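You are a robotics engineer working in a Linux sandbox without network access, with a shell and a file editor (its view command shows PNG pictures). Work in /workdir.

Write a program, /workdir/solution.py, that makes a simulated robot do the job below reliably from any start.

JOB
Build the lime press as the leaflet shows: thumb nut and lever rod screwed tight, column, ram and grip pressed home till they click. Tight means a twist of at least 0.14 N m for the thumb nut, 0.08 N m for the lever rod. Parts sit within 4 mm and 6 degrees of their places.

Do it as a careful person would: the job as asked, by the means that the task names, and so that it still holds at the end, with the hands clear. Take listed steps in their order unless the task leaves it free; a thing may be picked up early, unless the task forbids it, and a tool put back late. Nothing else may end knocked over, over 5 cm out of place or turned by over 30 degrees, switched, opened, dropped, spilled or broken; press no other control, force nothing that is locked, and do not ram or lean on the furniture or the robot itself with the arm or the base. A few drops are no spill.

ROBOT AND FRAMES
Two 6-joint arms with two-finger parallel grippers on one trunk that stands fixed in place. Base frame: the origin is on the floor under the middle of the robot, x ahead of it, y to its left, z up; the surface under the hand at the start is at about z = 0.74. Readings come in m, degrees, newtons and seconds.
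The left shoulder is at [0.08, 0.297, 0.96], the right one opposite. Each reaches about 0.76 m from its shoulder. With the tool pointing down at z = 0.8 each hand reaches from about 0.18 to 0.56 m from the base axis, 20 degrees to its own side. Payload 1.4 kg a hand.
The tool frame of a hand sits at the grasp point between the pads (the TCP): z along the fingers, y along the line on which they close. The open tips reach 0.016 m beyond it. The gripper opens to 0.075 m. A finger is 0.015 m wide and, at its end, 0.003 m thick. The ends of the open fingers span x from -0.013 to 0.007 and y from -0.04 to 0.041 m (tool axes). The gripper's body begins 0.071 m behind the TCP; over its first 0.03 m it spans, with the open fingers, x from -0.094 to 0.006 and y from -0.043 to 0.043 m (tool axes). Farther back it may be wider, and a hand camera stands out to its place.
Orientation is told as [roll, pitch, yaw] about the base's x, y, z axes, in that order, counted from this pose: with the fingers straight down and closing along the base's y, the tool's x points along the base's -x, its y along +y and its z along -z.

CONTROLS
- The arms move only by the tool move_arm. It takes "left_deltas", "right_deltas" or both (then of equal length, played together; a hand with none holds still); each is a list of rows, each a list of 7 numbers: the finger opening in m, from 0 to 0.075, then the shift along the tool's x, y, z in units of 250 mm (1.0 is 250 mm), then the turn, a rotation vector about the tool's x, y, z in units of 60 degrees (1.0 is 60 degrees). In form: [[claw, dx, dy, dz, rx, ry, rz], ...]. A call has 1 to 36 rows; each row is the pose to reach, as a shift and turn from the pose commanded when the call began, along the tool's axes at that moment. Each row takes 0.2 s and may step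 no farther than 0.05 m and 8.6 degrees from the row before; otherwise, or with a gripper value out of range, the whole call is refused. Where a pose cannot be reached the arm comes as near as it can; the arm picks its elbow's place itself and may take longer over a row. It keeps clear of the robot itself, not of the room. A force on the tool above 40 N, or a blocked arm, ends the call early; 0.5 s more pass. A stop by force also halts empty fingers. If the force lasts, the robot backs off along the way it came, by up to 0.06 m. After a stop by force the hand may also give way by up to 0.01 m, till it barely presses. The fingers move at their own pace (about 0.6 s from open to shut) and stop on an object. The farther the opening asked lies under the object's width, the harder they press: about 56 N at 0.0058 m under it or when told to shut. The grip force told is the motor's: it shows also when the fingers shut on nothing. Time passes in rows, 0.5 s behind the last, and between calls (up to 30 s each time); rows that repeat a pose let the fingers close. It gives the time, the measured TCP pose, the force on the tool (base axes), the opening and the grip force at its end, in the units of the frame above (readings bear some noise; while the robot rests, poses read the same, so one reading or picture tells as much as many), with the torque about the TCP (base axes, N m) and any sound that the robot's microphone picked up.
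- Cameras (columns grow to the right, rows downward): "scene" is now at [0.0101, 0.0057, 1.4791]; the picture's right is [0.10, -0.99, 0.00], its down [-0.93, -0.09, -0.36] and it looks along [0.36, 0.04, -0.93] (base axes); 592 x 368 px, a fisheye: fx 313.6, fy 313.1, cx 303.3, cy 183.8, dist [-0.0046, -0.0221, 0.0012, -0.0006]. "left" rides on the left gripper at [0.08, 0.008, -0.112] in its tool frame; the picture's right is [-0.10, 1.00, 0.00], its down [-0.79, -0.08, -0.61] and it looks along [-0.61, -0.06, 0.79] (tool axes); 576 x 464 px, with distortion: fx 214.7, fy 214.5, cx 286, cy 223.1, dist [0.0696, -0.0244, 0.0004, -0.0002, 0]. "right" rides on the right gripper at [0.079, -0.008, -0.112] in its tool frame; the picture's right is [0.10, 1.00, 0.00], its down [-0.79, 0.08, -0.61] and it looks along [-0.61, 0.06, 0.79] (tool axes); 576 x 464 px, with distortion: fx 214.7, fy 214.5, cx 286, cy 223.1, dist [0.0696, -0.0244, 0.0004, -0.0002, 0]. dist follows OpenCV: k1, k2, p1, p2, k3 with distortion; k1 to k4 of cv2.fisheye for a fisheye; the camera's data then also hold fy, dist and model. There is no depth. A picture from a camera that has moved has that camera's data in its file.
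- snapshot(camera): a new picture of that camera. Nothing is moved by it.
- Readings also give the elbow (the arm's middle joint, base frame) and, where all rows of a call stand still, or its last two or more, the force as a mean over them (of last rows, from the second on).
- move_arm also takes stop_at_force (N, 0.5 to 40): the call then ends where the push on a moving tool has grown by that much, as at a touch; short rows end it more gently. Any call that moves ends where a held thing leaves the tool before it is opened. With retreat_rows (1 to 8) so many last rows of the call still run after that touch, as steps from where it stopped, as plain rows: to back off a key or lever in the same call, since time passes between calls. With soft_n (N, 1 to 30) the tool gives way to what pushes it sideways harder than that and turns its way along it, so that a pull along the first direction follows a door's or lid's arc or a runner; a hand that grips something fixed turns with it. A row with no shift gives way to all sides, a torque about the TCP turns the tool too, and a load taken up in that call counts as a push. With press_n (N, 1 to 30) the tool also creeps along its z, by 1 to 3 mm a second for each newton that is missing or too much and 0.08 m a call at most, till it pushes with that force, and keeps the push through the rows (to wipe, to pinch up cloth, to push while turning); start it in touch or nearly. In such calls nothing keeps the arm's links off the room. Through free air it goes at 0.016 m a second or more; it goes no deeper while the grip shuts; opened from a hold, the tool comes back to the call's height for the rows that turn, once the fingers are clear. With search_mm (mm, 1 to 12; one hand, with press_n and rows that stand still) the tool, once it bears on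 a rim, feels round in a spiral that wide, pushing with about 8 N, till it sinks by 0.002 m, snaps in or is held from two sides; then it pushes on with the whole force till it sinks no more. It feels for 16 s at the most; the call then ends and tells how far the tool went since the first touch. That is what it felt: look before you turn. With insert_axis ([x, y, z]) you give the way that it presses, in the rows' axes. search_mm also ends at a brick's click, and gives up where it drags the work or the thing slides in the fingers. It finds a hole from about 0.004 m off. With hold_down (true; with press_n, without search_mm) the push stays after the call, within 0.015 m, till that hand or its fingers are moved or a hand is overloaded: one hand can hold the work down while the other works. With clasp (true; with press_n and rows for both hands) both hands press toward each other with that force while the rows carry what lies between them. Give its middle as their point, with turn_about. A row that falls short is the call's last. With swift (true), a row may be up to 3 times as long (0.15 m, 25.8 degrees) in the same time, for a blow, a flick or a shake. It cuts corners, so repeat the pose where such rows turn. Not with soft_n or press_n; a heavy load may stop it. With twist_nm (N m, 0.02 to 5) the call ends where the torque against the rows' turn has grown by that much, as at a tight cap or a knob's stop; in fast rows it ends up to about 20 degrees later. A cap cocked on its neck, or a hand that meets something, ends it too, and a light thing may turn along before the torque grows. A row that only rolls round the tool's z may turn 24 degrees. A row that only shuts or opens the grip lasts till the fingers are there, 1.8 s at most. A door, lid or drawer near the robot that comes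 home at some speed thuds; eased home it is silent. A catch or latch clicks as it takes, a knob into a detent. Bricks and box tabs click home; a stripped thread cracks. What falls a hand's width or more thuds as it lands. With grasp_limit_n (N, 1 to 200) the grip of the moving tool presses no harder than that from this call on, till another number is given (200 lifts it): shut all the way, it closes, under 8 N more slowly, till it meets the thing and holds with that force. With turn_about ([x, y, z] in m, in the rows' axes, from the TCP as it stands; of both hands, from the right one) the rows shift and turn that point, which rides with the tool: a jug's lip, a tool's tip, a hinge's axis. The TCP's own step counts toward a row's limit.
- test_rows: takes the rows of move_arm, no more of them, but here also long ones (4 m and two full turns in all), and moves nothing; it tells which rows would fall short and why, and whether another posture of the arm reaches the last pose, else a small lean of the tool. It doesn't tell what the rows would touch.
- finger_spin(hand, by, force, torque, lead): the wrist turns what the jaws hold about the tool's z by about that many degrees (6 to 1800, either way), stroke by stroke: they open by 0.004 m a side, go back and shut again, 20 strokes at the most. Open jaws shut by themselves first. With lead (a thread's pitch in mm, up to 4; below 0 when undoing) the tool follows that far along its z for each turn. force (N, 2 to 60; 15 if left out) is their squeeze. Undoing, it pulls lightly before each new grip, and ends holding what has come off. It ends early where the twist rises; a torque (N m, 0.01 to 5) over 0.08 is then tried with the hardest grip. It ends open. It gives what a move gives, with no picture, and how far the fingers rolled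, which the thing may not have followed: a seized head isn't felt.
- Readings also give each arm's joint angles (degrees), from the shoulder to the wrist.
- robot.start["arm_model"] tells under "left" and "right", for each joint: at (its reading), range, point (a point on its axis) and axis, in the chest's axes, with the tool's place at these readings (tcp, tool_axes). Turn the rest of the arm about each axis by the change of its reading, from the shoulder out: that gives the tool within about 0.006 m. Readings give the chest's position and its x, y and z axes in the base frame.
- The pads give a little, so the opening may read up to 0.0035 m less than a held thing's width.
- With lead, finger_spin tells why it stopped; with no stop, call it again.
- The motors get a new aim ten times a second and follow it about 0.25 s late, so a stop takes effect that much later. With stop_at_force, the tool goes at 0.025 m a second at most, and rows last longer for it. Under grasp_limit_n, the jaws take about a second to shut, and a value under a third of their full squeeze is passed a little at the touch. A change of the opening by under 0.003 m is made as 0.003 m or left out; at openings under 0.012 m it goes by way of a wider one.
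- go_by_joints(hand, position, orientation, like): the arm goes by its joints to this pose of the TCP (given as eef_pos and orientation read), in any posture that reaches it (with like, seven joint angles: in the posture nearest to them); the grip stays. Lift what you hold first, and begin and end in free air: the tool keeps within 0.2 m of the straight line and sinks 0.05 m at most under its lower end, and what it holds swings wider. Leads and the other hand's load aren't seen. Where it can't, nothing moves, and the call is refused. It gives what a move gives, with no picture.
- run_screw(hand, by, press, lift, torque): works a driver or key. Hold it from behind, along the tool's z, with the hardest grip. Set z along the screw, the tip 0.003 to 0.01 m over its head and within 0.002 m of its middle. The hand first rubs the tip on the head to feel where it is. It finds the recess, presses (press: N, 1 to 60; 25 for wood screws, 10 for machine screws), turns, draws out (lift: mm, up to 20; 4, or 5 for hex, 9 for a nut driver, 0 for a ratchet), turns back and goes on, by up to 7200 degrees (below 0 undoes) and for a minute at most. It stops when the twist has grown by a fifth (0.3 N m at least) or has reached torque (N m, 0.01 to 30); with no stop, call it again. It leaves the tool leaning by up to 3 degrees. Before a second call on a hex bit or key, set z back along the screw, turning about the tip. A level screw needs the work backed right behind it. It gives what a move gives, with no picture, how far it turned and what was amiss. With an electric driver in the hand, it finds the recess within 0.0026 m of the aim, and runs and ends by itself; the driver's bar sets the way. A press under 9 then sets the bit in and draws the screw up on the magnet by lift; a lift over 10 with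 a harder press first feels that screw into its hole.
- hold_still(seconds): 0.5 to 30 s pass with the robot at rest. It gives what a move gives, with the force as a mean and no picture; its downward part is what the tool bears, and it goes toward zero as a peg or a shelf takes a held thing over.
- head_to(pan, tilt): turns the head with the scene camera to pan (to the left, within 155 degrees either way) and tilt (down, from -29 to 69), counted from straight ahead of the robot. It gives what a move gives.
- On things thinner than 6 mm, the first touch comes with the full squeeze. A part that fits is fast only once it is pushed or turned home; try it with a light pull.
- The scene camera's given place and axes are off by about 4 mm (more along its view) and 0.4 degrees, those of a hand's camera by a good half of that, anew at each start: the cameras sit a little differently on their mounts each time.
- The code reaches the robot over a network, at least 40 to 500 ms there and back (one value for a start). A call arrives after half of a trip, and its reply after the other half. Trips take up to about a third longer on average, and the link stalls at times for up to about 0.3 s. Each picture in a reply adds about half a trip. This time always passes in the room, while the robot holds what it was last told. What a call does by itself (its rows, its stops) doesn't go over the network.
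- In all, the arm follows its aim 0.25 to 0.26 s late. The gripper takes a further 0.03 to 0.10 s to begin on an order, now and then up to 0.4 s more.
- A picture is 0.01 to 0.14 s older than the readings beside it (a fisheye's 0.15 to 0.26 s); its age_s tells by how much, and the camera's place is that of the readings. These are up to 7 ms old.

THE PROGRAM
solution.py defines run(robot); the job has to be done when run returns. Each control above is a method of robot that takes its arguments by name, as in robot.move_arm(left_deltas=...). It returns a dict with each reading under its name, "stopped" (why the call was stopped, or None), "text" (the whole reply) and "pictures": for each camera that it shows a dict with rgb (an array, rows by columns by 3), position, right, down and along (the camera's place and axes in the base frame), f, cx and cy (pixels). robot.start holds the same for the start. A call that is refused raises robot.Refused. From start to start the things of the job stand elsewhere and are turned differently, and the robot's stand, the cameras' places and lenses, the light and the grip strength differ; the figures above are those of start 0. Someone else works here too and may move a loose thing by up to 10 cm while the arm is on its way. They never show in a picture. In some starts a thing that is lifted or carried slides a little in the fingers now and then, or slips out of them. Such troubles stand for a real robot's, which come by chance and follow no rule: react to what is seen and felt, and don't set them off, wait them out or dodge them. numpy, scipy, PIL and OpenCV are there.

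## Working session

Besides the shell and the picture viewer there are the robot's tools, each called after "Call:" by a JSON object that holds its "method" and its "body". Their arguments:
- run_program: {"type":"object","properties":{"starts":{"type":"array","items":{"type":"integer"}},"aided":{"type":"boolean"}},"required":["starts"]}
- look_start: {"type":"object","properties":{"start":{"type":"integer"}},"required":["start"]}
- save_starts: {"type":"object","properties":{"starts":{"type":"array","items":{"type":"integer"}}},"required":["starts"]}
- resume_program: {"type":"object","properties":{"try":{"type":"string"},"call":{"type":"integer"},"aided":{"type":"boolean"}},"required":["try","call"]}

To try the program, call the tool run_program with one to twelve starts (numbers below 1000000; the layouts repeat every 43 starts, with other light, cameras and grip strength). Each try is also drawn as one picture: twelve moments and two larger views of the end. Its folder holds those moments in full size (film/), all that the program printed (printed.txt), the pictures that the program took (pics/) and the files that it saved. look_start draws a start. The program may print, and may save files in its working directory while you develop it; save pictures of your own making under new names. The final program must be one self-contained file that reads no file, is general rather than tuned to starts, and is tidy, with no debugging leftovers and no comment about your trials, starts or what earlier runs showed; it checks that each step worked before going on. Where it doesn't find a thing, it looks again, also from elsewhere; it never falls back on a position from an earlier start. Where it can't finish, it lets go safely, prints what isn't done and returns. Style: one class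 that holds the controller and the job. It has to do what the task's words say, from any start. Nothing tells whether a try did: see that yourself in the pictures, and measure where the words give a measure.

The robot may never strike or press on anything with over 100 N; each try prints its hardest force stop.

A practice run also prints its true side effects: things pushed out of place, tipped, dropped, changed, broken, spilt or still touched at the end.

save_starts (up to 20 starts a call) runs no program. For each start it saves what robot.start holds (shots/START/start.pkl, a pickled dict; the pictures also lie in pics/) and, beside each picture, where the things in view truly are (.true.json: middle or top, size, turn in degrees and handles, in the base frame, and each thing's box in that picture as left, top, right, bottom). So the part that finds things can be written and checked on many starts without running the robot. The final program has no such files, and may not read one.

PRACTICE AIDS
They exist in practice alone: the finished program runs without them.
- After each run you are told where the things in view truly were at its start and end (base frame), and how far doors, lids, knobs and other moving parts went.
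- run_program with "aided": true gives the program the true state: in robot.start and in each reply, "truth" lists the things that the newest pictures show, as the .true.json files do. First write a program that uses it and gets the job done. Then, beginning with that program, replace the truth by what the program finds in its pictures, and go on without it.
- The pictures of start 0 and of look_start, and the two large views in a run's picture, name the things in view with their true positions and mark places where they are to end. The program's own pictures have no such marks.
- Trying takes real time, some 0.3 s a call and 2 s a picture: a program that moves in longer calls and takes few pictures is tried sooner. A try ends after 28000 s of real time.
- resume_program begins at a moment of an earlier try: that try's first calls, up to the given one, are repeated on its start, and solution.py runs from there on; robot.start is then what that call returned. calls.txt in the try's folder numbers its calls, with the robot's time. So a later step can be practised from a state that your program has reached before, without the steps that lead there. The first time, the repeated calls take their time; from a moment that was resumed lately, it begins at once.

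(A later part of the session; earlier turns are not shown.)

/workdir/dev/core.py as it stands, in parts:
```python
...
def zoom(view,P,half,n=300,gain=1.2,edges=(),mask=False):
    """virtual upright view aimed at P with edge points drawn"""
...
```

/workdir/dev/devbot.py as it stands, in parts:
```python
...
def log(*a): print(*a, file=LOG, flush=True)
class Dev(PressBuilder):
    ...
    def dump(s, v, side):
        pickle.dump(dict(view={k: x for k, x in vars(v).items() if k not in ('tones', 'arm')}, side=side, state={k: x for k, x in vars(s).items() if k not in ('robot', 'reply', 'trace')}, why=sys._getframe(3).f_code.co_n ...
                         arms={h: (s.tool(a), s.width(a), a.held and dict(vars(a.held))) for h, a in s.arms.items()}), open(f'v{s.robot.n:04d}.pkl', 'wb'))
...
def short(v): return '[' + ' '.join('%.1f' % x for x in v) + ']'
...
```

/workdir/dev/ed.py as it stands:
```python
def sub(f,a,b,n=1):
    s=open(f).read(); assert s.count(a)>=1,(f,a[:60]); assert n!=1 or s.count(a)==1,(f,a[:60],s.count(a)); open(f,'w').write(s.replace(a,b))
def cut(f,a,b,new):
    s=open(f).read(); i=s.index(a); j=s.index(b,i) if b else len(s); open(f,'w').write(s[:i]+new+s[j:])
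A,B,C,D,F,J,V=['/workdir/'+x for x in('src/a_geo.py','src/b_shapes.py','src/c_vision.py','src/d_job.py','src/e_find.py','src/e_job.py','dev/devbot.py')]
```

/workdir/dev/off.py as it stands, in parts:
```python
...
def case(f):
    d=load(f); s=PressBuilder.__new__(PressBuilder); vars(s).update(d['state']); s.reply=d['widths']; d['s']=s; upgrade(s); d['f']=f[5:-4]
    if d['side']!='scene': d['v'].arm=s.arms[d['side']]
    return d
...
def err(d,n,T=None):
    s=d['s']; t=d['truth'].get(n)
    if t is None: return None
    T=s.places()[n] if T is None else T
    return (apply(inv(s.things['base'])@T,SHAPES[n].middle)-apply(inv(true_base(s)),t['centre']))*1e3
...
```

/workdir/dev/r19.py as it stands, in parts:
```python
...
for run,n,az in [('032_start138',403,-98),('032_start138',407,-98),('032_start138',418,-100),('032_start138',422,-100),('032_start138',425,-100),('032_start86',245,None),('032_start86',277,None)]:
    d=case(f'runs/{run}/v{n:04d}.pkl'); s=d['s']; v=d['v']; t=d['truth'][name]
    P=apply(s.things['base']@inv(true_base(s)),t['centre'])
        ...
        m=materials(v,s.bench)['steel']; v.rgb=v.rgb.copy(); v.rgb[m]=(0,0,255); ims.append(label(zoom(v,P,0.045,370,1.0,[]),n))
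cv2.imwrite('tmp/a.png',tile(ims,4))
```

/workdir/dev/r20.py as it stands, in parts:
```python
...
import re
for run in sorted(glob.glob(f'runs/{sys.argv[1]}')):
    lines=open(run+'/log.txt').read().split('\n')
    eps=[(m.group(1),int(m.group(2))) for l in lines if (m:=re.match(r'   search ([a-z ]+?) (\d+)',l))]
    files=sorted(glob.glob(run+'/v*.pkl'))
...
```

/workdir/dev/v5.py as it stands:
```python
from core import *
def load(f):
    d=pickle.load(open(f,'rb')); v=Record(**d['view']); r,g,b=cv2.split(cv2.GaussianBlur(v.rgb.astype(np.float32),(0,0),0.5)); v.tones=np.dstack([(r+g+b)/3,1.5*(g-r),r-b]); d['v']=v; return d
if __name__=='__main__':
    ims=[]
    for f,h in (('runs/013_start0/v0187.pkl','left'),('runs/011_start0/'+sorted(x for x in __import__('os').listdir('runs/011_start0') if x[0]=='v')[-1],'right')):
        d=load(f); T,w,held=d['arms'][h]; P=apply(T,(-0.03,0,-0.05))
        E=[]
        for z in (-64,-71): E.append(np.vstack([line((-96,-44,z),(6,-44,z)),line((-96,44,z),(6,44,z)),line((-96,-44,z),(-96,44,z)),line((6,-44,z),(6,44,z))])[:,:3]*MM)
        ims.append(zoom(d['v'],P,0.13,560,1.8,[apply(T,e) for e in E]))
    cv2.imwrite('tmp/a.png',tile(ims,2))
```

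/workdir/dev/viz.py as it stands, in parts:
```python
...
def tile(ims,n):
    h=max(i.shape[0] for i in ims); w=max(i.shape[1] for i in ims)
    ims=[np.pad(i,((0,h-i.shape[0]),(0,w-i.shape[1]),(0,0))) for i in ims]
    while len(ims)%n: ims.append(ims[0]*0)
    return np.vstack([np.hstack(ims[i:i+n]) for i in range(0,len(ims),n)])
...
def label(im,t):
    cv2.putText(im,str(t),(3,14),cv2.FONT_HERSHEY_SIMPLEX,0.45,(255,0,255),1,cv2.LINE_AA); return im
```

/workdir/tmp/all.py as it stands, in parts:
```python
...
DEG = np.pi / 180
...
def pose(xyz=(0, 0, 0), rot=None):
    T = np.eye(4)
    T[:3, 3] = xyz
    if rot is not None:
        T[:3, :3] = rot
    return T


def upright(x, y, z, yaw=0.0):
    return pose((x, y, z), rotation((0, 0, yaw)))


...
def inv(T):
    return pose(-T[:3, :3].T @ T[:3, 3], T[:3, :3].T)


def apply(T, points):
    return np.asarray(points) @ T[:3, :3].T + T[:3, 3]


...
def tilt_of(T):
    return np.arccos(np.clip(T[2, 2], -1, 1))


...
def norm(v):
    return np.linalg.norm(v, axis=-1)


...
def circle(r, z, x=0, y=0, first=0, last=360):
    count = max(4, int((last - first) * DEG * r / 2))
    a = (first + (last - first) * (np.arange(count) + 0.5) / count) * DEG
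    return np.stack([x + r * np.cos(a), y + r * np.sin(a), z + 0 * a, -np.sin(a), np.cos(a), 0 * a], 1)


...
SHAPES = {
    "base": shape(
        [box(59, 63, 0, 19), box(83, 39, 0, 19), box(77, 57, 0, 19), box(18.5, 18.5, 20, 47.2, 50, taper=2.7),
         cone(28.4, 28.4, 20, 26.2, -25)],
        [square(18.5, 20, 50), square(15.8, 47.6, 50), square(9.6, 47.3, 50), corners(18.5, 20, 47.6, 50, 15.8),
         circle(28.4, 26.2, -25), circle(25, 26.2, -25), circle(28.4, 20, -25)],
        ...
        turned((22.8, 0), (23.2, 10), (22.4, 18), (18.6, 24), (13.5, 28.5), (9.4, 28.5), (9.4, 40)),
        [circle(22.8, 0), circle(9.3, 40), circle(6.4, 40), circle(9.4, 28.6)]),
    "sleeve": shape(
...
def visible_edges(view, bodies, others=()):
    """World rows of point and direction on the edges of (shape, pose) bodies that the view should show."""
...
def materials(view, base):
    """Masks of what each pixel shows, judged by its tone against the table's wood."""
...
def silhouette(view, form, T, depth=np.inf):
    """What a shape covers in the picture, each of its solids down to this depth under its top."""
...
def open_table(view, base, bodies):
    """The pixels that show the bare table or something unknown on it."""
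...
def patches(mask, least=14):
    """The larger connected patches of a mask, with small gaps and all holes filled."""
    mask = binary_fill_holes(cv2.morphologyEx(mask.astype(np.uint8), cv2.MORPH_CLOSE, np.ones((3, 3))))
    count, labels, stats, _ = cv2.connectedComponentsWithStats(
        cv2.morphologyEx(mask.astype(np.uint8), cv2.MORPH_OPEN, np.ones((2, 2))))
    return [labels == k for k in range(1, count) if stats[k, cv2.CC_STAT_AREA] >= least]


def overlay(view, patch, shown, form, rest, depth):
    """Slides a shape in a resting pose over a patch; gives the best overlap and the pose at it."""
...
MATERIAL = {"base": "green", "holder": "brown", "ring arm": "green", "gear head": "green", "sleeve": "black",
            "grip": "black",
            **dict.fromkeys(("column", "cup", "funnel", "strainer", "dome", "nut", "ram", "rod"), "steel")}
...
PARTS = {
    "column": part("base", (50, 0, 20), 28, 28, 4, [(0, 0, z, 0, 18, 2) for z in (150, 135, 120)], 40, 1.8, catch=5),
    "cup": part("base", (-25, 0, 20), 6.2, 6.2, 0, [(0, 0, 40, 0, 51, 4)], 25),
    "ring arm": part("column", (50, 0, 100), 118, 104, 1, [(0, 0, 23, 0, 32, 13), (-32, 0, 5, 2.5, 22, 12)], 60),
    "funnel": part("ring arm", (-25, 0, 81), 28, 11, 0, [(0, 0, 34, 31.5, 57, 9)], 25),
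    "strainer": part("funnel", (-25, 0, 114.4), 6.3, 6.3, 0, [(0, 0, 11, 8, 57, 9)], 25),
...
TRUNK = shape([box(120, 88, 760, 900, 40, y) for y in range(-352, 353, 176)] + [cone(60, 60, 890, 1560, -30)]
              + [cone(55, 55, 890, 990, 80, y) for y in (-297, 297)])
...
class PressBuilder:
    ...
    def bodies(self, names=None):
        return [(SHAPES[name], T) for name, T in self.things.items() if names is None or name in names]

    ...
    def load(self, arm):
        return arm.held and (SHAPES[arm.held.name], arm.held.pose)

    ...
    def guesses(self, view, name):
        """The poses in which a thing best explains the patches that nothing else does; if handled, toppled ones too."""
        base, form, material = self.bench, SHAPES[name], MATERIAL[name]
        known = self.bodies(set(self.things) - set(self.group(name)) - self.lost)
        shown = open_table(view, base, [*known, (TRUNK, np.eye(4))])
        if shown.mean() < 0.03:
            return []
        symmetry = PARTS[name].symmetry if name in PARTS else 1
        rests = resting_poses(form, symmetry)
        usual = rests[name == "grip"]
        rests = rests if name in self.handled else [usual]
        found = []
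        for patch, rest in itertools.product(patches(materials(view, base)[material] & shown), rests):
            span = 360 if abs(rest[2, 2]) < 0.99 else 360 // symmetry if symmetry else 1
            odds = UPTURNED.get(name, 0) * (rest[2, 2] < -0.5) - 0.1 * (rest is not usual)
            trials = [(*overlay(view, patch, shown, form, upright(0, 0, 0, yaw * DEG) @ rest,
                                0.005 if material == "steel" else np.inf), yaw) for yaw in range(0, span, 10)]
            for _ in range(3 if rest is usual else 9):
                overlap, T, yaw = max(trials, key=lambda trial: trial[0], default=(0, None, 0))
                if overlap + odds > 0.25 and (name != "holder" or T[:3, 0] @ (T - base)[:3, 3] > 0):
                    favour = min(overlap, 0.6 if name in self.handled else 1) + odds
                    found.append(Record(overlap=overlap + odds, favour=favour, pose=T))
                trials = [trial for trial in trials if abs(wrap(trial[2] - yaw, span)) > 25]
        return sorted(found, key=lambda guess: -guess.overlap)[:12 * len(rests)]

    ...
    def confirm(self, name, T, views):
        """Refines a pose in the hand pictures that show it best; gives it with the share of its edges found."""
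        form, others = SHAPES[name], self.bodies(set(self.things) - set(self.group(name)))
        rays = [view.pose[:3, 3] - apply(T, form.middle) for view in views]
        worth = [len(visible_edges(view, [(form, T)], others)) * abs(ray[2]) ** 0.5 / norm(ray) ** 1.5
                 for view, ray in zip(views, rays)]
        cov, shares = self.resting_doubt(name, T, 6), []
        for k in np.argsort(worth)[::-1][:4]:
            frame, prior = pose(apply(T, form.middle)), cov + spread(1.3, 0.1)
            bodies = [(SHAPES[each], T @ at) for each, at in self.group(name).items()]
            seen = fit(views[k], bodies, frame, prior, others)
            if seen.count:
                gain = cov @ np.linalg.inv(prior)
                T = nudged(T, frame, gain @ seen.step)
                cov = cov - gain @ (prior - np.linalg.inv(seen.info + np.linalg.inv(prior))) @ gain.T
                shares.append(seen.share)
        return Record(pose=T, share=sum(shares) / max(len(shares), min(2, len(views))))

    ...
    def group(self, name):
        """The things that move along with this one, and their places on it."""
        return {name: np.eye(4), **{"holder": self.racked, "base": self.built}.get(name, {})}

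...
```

```bash
cd /workdir && export OMP_NUM_THREADS=1 OPENBLAS_NUM_THREADS=1 && cat > dev/e35.py <<'EOF'
from ed import *
sub(B,"[circle(22.8, 0), circle(9.3, 40)","[circle(22.8, 0), circle(20.4, 0), circle(9.3, 40)")
sub(F,"""                                0.005 if material == "steel" else np.inf), yaw) for yaw in range(0, span, 10)]
            for _ in range(3 if rest is usual else 9):""","""                                depth), yaw) for yaw in range(0, span, 10)]
            for _ in range(3 if rest is usual else 12):""")
sub(F,"""            trials = [(*overlay(view, patch, shown, form, upright(0, 0, 0, yaw * DEG) @ rest,
                                depth), yaw) for yaw in range(0, span, 10)]""","""            depth = 0.005 if material == "steel" and abs(rest[2, 2]) > 0.99 else np.inf
            trials = [(*overlay(view, patch, shown, form, upright(0, 0, 0, yaw * DEG) @ rest, depth), yaw)
                      for yaw in range(0, span, 10)]""")
sub(F,"            if seen.count:\n","            if seen.count >= 30:\n")
EOF
cd dev && python3 e35.py && cd .. && (python3 dev/r20.py "032_start138" dome; python3 dev/r20.py "03[12]_start86" dome) | cut -c1-200
```

```text
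032_start138 dome 358 (119, 170.0) cpu 4 S12 top 4mm | - | -
032_start138 dome 374 (119, 170.0) cpu 9 S12 top 3mm | - | - | - | 0.67/0.52! tilt 122 az -89 e2
032_start138 dome 413 (118, 166.0) cpu 9 S11 top 3mm | 0.59/0.49! tilt 122 az -170 e174 | - | - | -
032_start138 dome 453 (118, 166.0) cpu 7 S11 top 3mm | - | - | - | -
032_start138 dome 493 (118, 166.0) cpu 9 S11 top 3mm | 0.56/0.49! tilt 122 az -169 e171 | - | - | -
032_start138 dome 533 (118, 166.0) cpu 4 S11 top 2mm | - | -
032_start138 dome 550 (118, 166.0) cpu 9 S11 top 3mm | 0.57/0.48! tilt 122 az -170 e174 | - | - | -
031_start86 dome 231 (119, 9.0) cpu 6 S13 top 12mm | 0.63/0.48! tilt 122 az 127 e2 | - | - | -
031_start86 dome 278 (118, -16.0) cpu 16 S13 top 9mm | 0.61/0.46! tilt 122 az 99 e3 | S13 top 10mm | 0.61/0.46! tilt 122 az 99 e2 | S13 top 11mm | 0.61/0.46! tilt 122 az 100 e2 | S13 top 11mm | 0.61/0
031_start86 dome 286 (118, -16.0) cpu 13 S13 top 10mm | 0.61/0.46! tilt 122 az 99 e2 | S13 top 11mm | 0.61/0.46! tilt 122 az 100 e2 | S13 top 11mm | 0.61/0.46! tilt 122 az 100 e2 | S13 top 10mm | 0.64
031_start86 dome 293 (118, -16.0) cpu 10 S13 top 11mm | 0.61/0.46! tilt 122 az 100 e2 | S13 top 11mm | 0.61/0.46! tilt 122 az 100 e2 | S13 top 10mm | 0.64/0.49! tilt 122 az 100 e2
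031_start86 dome 300 (118, -16.0) cpu 7 S13 top 11mm | 0.61/0.46! tilt 122 az 100 e2 | S13 top 10mm | 0.64/0.49! tilt 122 az 100 e2
031_start86 dome 307 (118, -16.0) cpu 4 S13 top 10mm | 0.64/0.49! tilt 122 az 100 e2
032_start86 dome 230 (119, 124.0) cpu 4 S26 top 62mm | 0.53/0.38! tilt 122 az -133 e1
```

```bash
cd /workdir && export OMP_NUM_THREADS=1 OPENBLAS_NUM_THREADS=1 && cat > dev/r21.py <<'EOF'
"""r21.py run name scene_n view_n...: details of best_guess"""
from off import *
run,name=sys.argv[1],sys.argv[2].replace('_',' '); ns=list(map(int,sys.argv[3:]))
ds=[case(f'runs/{run}/v{n:04d}.pkl') for n in ns]; d=ds[1]; s=d['s']; d['truth']=ds[0]['truth']; views=[x['v'] for x in ds[1:]]
G=[g for x in ds for g in s.guesses(x['v'],name)]; R=[]
for g in G:
    c=s.confirm(name,g.pose,views); R.append((c.share+0.3*g.favour,c,g))
R.sort(key=lambda r:-r[0]); ims=[]
az=lambda T:np.arctan2(T[1,2],T[0,2])/DEG
for sc,c,g in R[:8]:
    print('%.2f share %.2f ov %.2f tilt %.0f az %.0f->%.0f'%(sc,c.share,g.overlap,tilt_of(g.pose)/DEG,az(g.pose),az(c.pose)),short(err(d,name,g.pose)),short(err(d,name,c.pose)))
for sc,c,g in R[:4]:
    for v in views: ims.append(label(zoom(v,apply(c.pose,SHAPES[name].middle),0.05,370,1.3,[visible_edges(v,[(SHAPES[name],c.pose)],s.bodies(set(s.things)-{name}))]),'%.2f'%c.share))
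cv2.imwrite('tmp/a.png',tile(ims,4))
EOF
python3 dev/r21.py 032_start138 dome 416 418 422
```

```text
0.59 share 0.49 ov 0.32 tilt 122 az -160->-170 [129.9 -100.5 0.6] [140.4 -102.5 0.6]
0.56 share 0.48 ov 0.26 tilt 122 az 170->-170 [129.1 -99.4 0.6] [140.2 -102.6 0.6]
0.51 share 0.42 ov 0.28 tilt 122 az 140->138 [124.1 -95.7 0.6] [127.4 -88.4 0.6]
0.50 share 0.42 ov 0.26 tilt 122 az 110->138 [128.2 -92.1 0.6] [127.3 -88.3 0.6]
0.50 share 0.41 ov 0.29 tilt 122 az -130->-169 [129.7 -98.3 0.6] [137.1 -85.0 0.6]
0.48 share 0.30 ov 0.91 tilt 0 az 0->128 [-0.5 7.9 2.0] [-0.5 16.5 2.0]
0.45 share 0.30 ov 0.80 tilt 122 az -100->-97 [-0.2 0.3 0.6] [-1.8 0.7 0.5]
0.45 share 0.30 ov 0.66 tilt 122 az -100->-97 [-0.9 -0.7 0.6] [-1.8 0.7 0.5]
```

View /workdir/tmp/a.png

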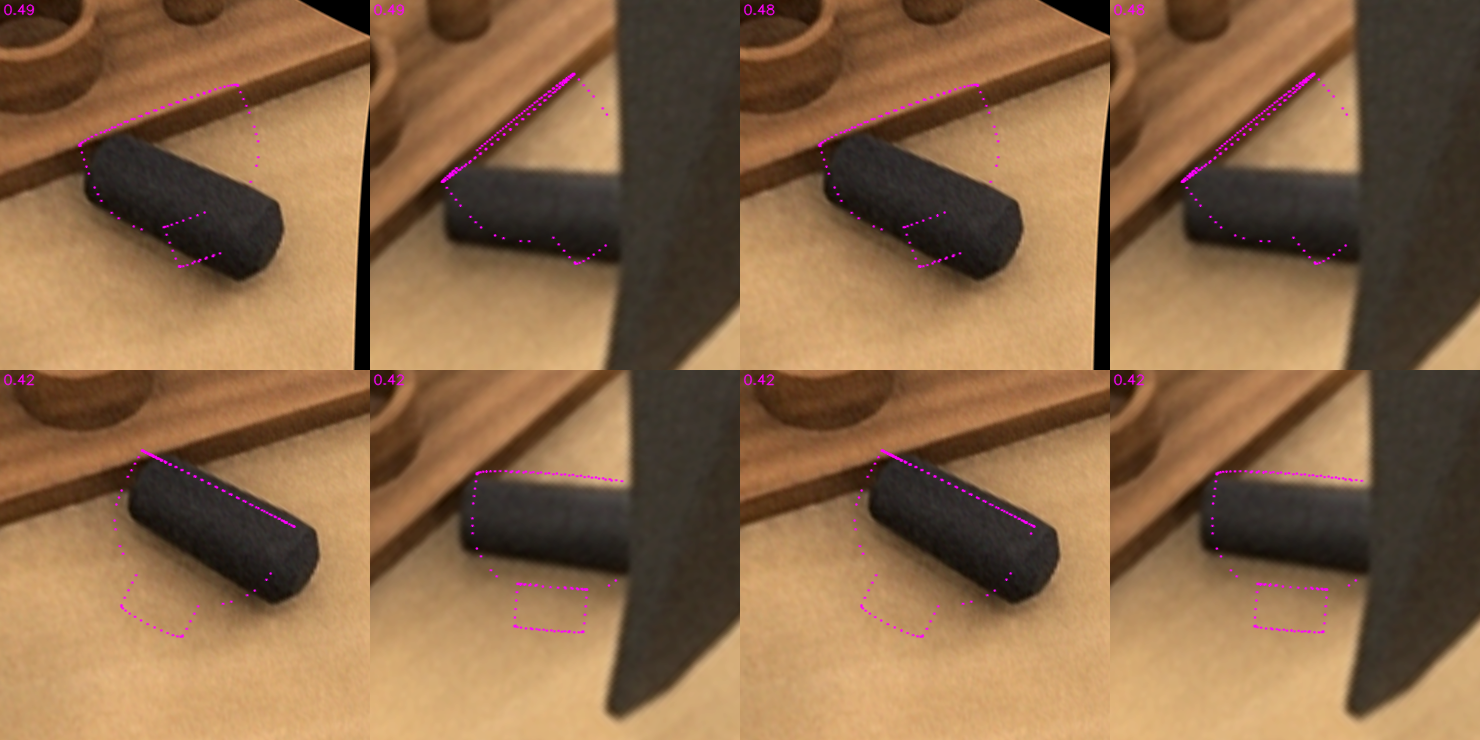

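```bash
cd /workdir && export OMP_NUM_THREADS=1 OPENBLAS_NUM_THREADS=1 && cat > dev/r22.py <<'EOF'
"""candidates of all searches with share and coverage -> tmp/cands_*.pkl"""
from off import *
import re
def cover(s,name,T,views):
    out=[]; form=SHAPES[name]
    depth = 0.005 if MATERIAL[name] == "steel" and abs(T[2, 2]) > 0.99 else np.inf
    for v in views:
        if not hasattr(v,'P'):
            v.shown=open_table(v,s.bench,[*s.bodies(set(s.things)-set(s.group(name))-s.lost),(TRUNK,np.eye(4))]); v.P=patches(materials(v,s.bench)[MATERIAL[name]]&v.shown) if v.shown.mean()>0.03 else []
        m=silhouette(v,form,T,depth); sil=(m&v.shown)>0
        near=sum([p for p in v.P if (p&sil).any()],np.zeros_like(sil))
        c=(near&sil).sum(); out.append((c,near.sum(),sil.sum(),m.sum()))
    return np.array(out,float)
R=[]
for run in sorted(glob.glob(f'runs/{sys.argv[1]}')):
    lines=open(run+'/log.txt').read().split('\n')
    eps=[(m.group(1),int(m.group(2))) for l in lines if (m:=re.match(r'   search ([a-z ]+?) (\d+)',l))]
    files=sorted(glob.glob(run+'/v*.pkl')); done=set()
    for name,n0 in eps:
        ds=[]
        for f in files:
            if int(f[-8:-4])<=n0: continue
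            d=case(f)
            if 'search' not in d['why'] or f in done or len(ds)>8: break
            ds.append(d); done.add(f)
        if not ds or ds[0]['side']!='scene' or name not in PARTS: continue
        groups=[]
        for d in ds:
            if d['side']=='scene' or not groups or groups[-1][-1]['side']!='left' or d['side']=='left': groups.append([d])
            else: groups[-1].append(d)
        for g in groups:
            d=g[0]; s=d['s']; was=name in s.handled; s.handled=s.handled|{name}
            if d['side']=='scene': G=s.guesses(d['v'],name); truth=d['truth'].get(name); continue
            if not truth: continue
            views=[x['v'] for x in g]; v=views[0]; d['truth']={name:truth}
            ray=v.pose[:3,:3]@inv(v.arm.mount)[:3,:3]@np.array([-0.26,0,0.966]); spot=v.pose[:3,3]+ray*(0.76-v.pose[2,3])/ray[2]
            C=[]
            for x in G+[y for v in views for y in s.guesses(v,name)]:
                if norm(apply(x.pose,SHAPES[name].middle)-spot)>0.18: continue
                c=s.confirm(name,x.pose,views)
                C.append(dict(share=c.share,overlap=x.overlap,favour=x.favour,cov=cover(s,name,c.pose,views),err=norm(err(d,name,c.pose)),tilt=tilt_of(c.pose)/DEG,az=np.arctan2(c.pose[1,2],c.pose[0,2])/DEG))
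            R.append(dict(run=run[5:],name=name,n=d['f'][-4:],handled=was,truth=truth,C=C,far=norm(spot[:2]-truth['centre'][:2])))
pickle.dump(R,open(f'tmp/cands_{sys.argv[2]}.pkl','wb')); print(len(R))
EOF
(timeout 560 python3 dev/r22.py "03[01]*" a &  timeout 560 python3 dev/r22.py "032*" b; wait)
```

```text
46
49
```

```bash
cd /workdir && cat > dev/r23.py <<'EOF'
import pickle, numpy as np
R=pickle.load(open('tmp/cands_a.pkl','rb'))+pickle.load(open('tmp/cands_b.pkl','rb'))
def cov(c):
    k,p,s,m=c['cov'].T; w=s/np.maximum(m,1)
    v=k/np.maximum(p+np.maximum(0.85*s-k,0),1)
    return (v*w).sum()/max(w.sum(),0.5)
for r in R:
    t=r['truth']; C=r['C']
    if not C: continue
    for c in C:
        c['c']=cov(c); dt=abs(c['tilt']-t['tilt'])
        c['ok']=c['err']<5 and (dt<20 or r['name'] in('sleeve',) and dt>160 or r['name']=='grip' and abs(c['tilt']-90)<10)
        c['odds']=c['favour']-min(c['overlap']-0,0.6) if False else 0
    f=lambda L:max(L,key=lambda c:c['share']+0.5*c['c']) if L else None
    p=lambda c:'%.2f c%.2f t%3.0f e%3.0f'%(c['share'],c['c'],c['tilt'],c['err']) if c else ' '*20
    print(r['run'],r['name'][:6].ljust(6),r['n'],'H' if r['handled'] else ' ','%3d'%t['tilt'],'far %.2f'%r['far'],'| OK',p(f([c for c in C if c['ok']])),'| near',p(f([c for c in C if not c['ok'] and c['err']<35])),'| else',p(f([c for c in C if c['err']>=35])))
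EOF
python3 dev/r23.py
```

```text
030_start18 dome   0265     0 far 0.01 | OK 0.58 c0.74 t  0 e  2 | near 0.22 c0.72 t122 e 18 | else                     
030_start19 dome   0261 H   0 far 0.01 | OK 0.55 c0.81 t  0 e  1 | near 0.26 c0.76 t122 e 12 | else                     
030_start45 nut    0344     0 far 0.00 | OK 0.53 c0.79 t  0 e  1 | near 0.38 c0.78 t180 e  1 | else                     
030_start47 ring a 0156     0 far 0.00 | OK 0.60 c0.97 t  0 e  4 | near 0.41 c0.88 t165 e  8 | else 0.27 c0.47 t165 e 47
030_start47 ring a 0178 H   0 far 0.01 | OK 0.62 c0.92 t  0 e  1 | near 0.34 c0.89 t165 e  9 | else 0.40 c0.55 t  0 e 58
030_start51 ring a 0117     0 far 0.01 | OK 0.64 c0.99 t  0 e  1 | near 0.48 c0.71 t  0 e 11 | else 0.23 c0.47 t165 e 43
030_start60 sleeve 0052     0 far 0.01 | OK 0.46 c0.91 t  0 e  5 | near 0.59 c0.93 t 90 e 10 | else                     
030_start60 sleeve 0060     0 far 0.35 | OK                      | near                      | else 0.32 c0.65 t 90 e343
030_start7 sleeve 0048     0 far 0.02 | OK 0.44 c0.87 t  0 e  5 | near 0.44 c0.87 t  0 e  5 | else                     
030_start7 sleeve 0056     0 far 0.58 | OK                      | near                      | else 0.46 c0.70 t 90 e571
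030_start7 sleeve 0062     0 far 0.36 | OK                      | near                      | else 0.17 c0.00 t  0 e353
030_start7 strain 0078     0 far 0.02 | OK 0.71 c0.79 t  0 e  2 | near 0.34 c0.49 t 90 e 17 | else 0.21 c0.17 t 90 e 37
031_start102 sleeve 0263     0 far 0.01 | OK 0.47 c0.93 t  0 e  2 | near 0.40 c0.83 t 90 e  9 | else                     
031_start102 sleeve 0277     0 far 0.30 | OK                      | near                      | else 0.13 c0.07 t  0 e401
031_start44 grip   0595 H  87 far 0.00 | OK 0.78 c0.91 t 88 e  3 | near 0.27 c0.33 t180 e 19 | else 0.20 c0.17 t  0 e 50
031_start7 sleeve 0048     0 far 0.58 | OK                      | near                      | else 0.47 c0.69 t 90 e571
031_start7 sleeve 0054     0 far 0.02 | OK 0.44 c0.88 t  0 e  5 | near 0.43 c0.88 t  0 e  5 | else 0.23 c0.13 t 90 e123
031_start7 sleeve 0063     0 far 0.30 | OK                      | near                      | else 0.31 c0.14 t  0 e293
031_start7 strain 0090     0 far 0.02 | OK 0.76 c0.78 t  0 e  1 | near 0.30 c0.49 t 90 e 17 | else 0.25 c0.24 t 90 e 38
031_start86 ring a 0117     0 far 0.01 | OK 0.69 c0.98 t  0 e  1 | near 0.39 c0.95 t165 e  9 | else 0.28 c0.55 t165 e 43
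031_start86 dome   0235 H 119 far 0.01 | OK 0.48 c0.70 t122 e  2 | near 0.29 c0.72 t122 e  9 | else 0.21 c0.29 t  0 e 71
031_start86 dome   0241 H 119 far 0.17 | OK 0.29 c0.65 t122 e  5 | near 0.28 c0.65 t122 e  5 | else                     
031_start86 dome   0253 H 119 far 0.23 | OK                      | near                      | else 0.10 c0.04 t  0 e146
031_start86 dome   0282 H 118 far 0.01 | OK 0.46 c0.67 t122 e  3 | near 0.31 c0.69 t  0 e 15 | else                     
031_start86 dome   0289 H 118 far 0.02 | OK 0.46 c0.67 t122 e  2 | near 0.31 c0.65 t122 e  6 | else 0.22 c0.02 t  0 e 94
031_start86 dome   0296 H 118 far 0.02 | OK 0.46 c0.67 t122 e  2 | near 0.29 c0.69 t  0 e 16 | else                     
031_start86 dome   0303 H 118 far 0.02 | OK 0.46 c0.69 t122 e  2 | near 0.28 c0.69 t122 e 12 | else                     
031_start86 dome   0310 H 118 far 0.02 | OK 0.49 c0.67 t122 e  2 | near 0.32 c0.72 t  0 e 15 | else 0.28 c0.15 t122 e 76
031_start91 strain 0049     0 far 0.01 | OK 0.52 c0.86 t  0 e  2 | near 0.49 c0.63 t 90 e 21 | else 0.18 c0.89 t 90 e127
031_start92 sleeve 0048     0 far 0.38 | OK                      | near                      | else 0.39 c0.00 t 90 e392
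031_start92 sleeve 0051     0 far 0.00 | OK 0.42 c0.87 t  0 e  3 | near 0.39 c0.74 t 90 e  9 | else 0.30 c0.45 t 90 e108
031_start92 sleeve 0060     0 far 0.28 | OK                      | near                      | else 0.39 c0.63 t 90 e270
031_start92 sleeve 0067     0 far 0.11 | OK 0.45 c0.92 t  0 e  2 | near 0.37 c0.77 t 90 e  7 | else 0.30 c0.33 t  0 e103
031_start92 dome   0091     0 far 0.01 | OK 0.51 c0.89 t  0 e  2 | near 0.23 c0.78 t122 e 12 | else 0.24 c0.22 t122 e122
031_start93 sleeve 0048     0 far 0.01 | OK 0.49 c0.95 t  0 e  3 | near 0.40 c0.75 t 90 e 10 | else                     
031_start93 sleeve 0056     0 far 0.58 | OK                      | near                      | else 0.50 c0.70 t 90 e571
031_start93 cup    0117     0 far 0.00 | OK 0.65 c0.85 t  0 e  2 | near 0.29 c0.86 t 88 e  3 | else                     
031_start96 strain 0048     0 far 0.01 | OK 0.74 c0.89 t  0 e  1 | near 0.44 c0.57 t 90 e 17 | else 0.36 c0.23 t 90 e 85
031_start96 gear h 0306     0 far 0.01 | OK 0.64 c0.96 t  0 e  3 | near 0.51 c0.76 t180 e 22 | else 0.29 c0.49 t 90 e 43
031_start99 funnel 0168 H   6 far 0.04 | OK                      | near 0.39 c0.03 t  0 e 25 | else 0.33 c0.27 t 41 e 48
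032_start130 sleeve 0049     0 far 0.01 | OK 0.48 c0.91 t  0 e  3 | near 0.41 c0.69 t 90 e 11 | else 0.35 c0.44 t 90 e 75
032_start130 sleeve 0057     0 far 0.48 | OK                      | near                      | else 0.44 c0.71 t 90 e479
032_start130 sleeve 0071     0 far 0.31 | OK                      | near                      | else 0.44 c0.24 t 90 e371
032_start131 ring a 0124 H   0 far 0.01 | OK 0.61 c0.90 t  0 e  1 | near 0.36 c0.89 t165 e  9 | else 0.33 c0.69 t165 e 60
032_start131 strain 0206     0 far 0.01 | OK 0.60 c0.83 t  0 e  3 | near 0.34 c0.48 t 90 e 17 | else                     
032_start138 funnel 0192 H 180 far 0.01 | OK 0.49 c0.92 t180 e  2 | near 0.34 c0.94 t 41 e  7 | else                     
032_start138 funnel 0259 H  40 far 0.01 | OK 0.49 c0.93 t 41 e  2 | near 0.39 c0.97 t  0 e  5 | else 0.16 c0.27 t 41 e119
032_start138 strain 0309     0 far 0.01 | OK 0.75 c0.88 t  0 e  1 | near 0.40 c0.62 t 90 e 17 | else                     
032_start138 dome   0362 H 119 far 0.01 | OK 0.35 c0.77 t122 e  2 | near 0.27 c0.74 t122 e  5 | else                     
032_start138 dome   0368 H 119 far 0.18 | OK 0.16 c0.61 t122 e  4 | near 0.24 c0.80 t122 e  7 | else                     
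032_start138 dome   0379 H 119 far 0.00 | OK 0.34 c0.79 t122 e  1 | near 0.24 c0.72 t122 e  9 | else 0.23 c0.09 t  0 e166
032_start138 dome   0391 H 119 far 0.27 | OK                      | near                      | else 0.34 c0.86 t122 e178
032_start138 dome   0398 H 119 far 0.15 | OK 0.52 c0.73 t122 e  1 | near 0.41 c0.75 t122 e 11 | else 0.22 c0.25 t122 e 49
032_start138 dome   0418 H 118 far 0.01 | OK 0.30 c0.83 t122 e  2 | near 0.25 c0.74 t122 e  7 | else 0.42 c0.17 t122 e155
032_start138 dome   0425 H 118 far 0.16 | OK 0.21 c0.92 t122 e  2 | near 0.17 c0.93 t122 e  6 | else                     
032_start138 dome   0431 H 118 far 0.25 | OK                      | near                      | else 0.28 c0.56 t122 e165
032_start138 dome   0438 H 118 far 0.14 | OK 0.20 c0.73 t122 e  2 | near 0.18 c0.70 t122 e 13 | else 0.22 c0.27 t122 e 66
032_start138 dome   0457 H 118 far 0.01 | OK 0.28 c0.82 t122 e  2 | near 0.27 c0.75 t122 e  6 | else 0.23 c0.10 t  0 e161
032_start138 dome   0464 H 118 far 0.18 | OK 0.22 c0.89 t122 e  5 | near 0.24 c0.87 t  0 e  4 | else                     
032_start138 dome   0470 H 118 far 0.25 | OK                      | near                      | else 0.37 c0.51 t122 e181
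032_start138 dome   0477 H 118 far 0.14 | OK 0.17 c0.76 t122 e  2 | near 0.18 c0.72 t122 e 12 | else 0.19 c0.44 t122 e 67
032_start138 dome   0497 H 118 far 0.01 | OK 0.31 c0.83 t122 e  2 | near 0.32 c0.63 t  0 e 17 | else 0.49 c0.09 t122 e171
032_start138 dome   0504 H 118 far 0.16 | OK 0.19 c0.93 t122 e  3 | near 0.18 c0.93 t122 e  6 | else                     
032_start138 dome   0510 H 118 far 0.25 | OK                      | near                      | else 0.33 c0.50 t122 e171
032_start138 dome   0517 H 118 far 0.14 | OK 0.19 c0.74 t122 e  3 | near 0.18 c0.72 t122 e 13 | else 0.17 c0.27 t122 e 68
032_start138 dome   0538 H 118 far 0.01 | OK 0.30 c0.82 t122 e  2 | near 0.25 c0.73 t122 e  8 | else 0.19 c0.00 t  0 e195
032_start138 dome   0544 H 118 far 0.16 | OK 0.19 c0.94 t122 e  2 | near 0.18 c0.92 t122 e  8 | else                     
032_start138 dome   0555 H 118 far 0.01 | OK 0.29 c0.83 t122 e  2 | near 0.25 c0.74 t122 e  8 | else 0.44 c0.21 t122 e155
032_start138 dome   0561 H 118 far 0.16 | OK 0.19 c0.86 t122 e  1 | near 0.15 c0.86 t  0 e  4 | else                     
032_start138 dome   0567 H 118 far 0.25 | OK                      | near                      | else 0.37 c0.49 t122 e171
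032_start138 dome   0574 H 118 far 0.14 | OK 0.19 c0.72 t122 e  2 | near 0.17 c0.70 t122 e 12 | else 0.22 c0.28 t122 e 67
032_start140 dome   0234 H   0 far 0.03 | OK 0.55 c0.75 t  0 e  3 | near 0.21 c0.68 t122 e 13 | else 0.24 c0.12 t122 e118
032_start143 sleeve 0049     0 far 0.01 | OK 0.41 c0.95 t  0 e  4 | near 0.39 c0.86 t 90 e 11 | else 0.32 c0.12 t 90 e 77
032_start143 sleeve 0058     0 far 0.34 | OK                      | near                      | else 0.33 c0.73 t 90 e351
032_start143 sleeve 0065     0 far 0.24 | OK                      | near                      | else 0.37 c0.73 t 90 e345
032_start146 sleeve 0049     0 far 0.01 | OK 0.51 c0.94 t  0 e  4 | near 0.51 c0.95 t 90 e 11 | else                     
032_start147 dome   0246 H   0 far 0.01 | OK 0.34 c0.91 t  0 e  4 | near 0.25 c0.81 t122 e 11 | else 0.24 c0.54 t122 e156
032_start147 dome   0254 H   0 far 0.09 | OK 0.42 c0.83 t  0 e  2 | near 0.23 c0.84 t122 e  5 | else                     
032_start86 dome   0235 H 119 far 0.06 | OK 0.38 c0.74 t122 e  1 | near 0.28 c0.61 t122 e 16 | else 0.25 c0.51 t122 e 59
032_start86 grip   0948    87 far 0.01 | OK 0.79 c0.87 t 88 e  1 | near 0.38 c0.54 t180 e 20 | else                     
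032_start98 cup    0088     0 far 0.00 | OK 0.53 c0.78 t  0 e  2 | near 0.28 c0.74 t180 e  7 | else 0.23 c0.00 t  0 e116
032_start99 ring a 0153     0 far 0.01 | OK 0.68 c0.98 t  0 e  1 | near 0.37 c0.98 t165 e  9 | else 0.24 c0.51 t165 e 59
032_start99 gear h 0346 H   0 far 0.01 | OK 0.58 c0.93 t  0 e  1 | near 0.48 c0.75 t180 e 21 | else 0.28 c0.59 t 90 e 39
```

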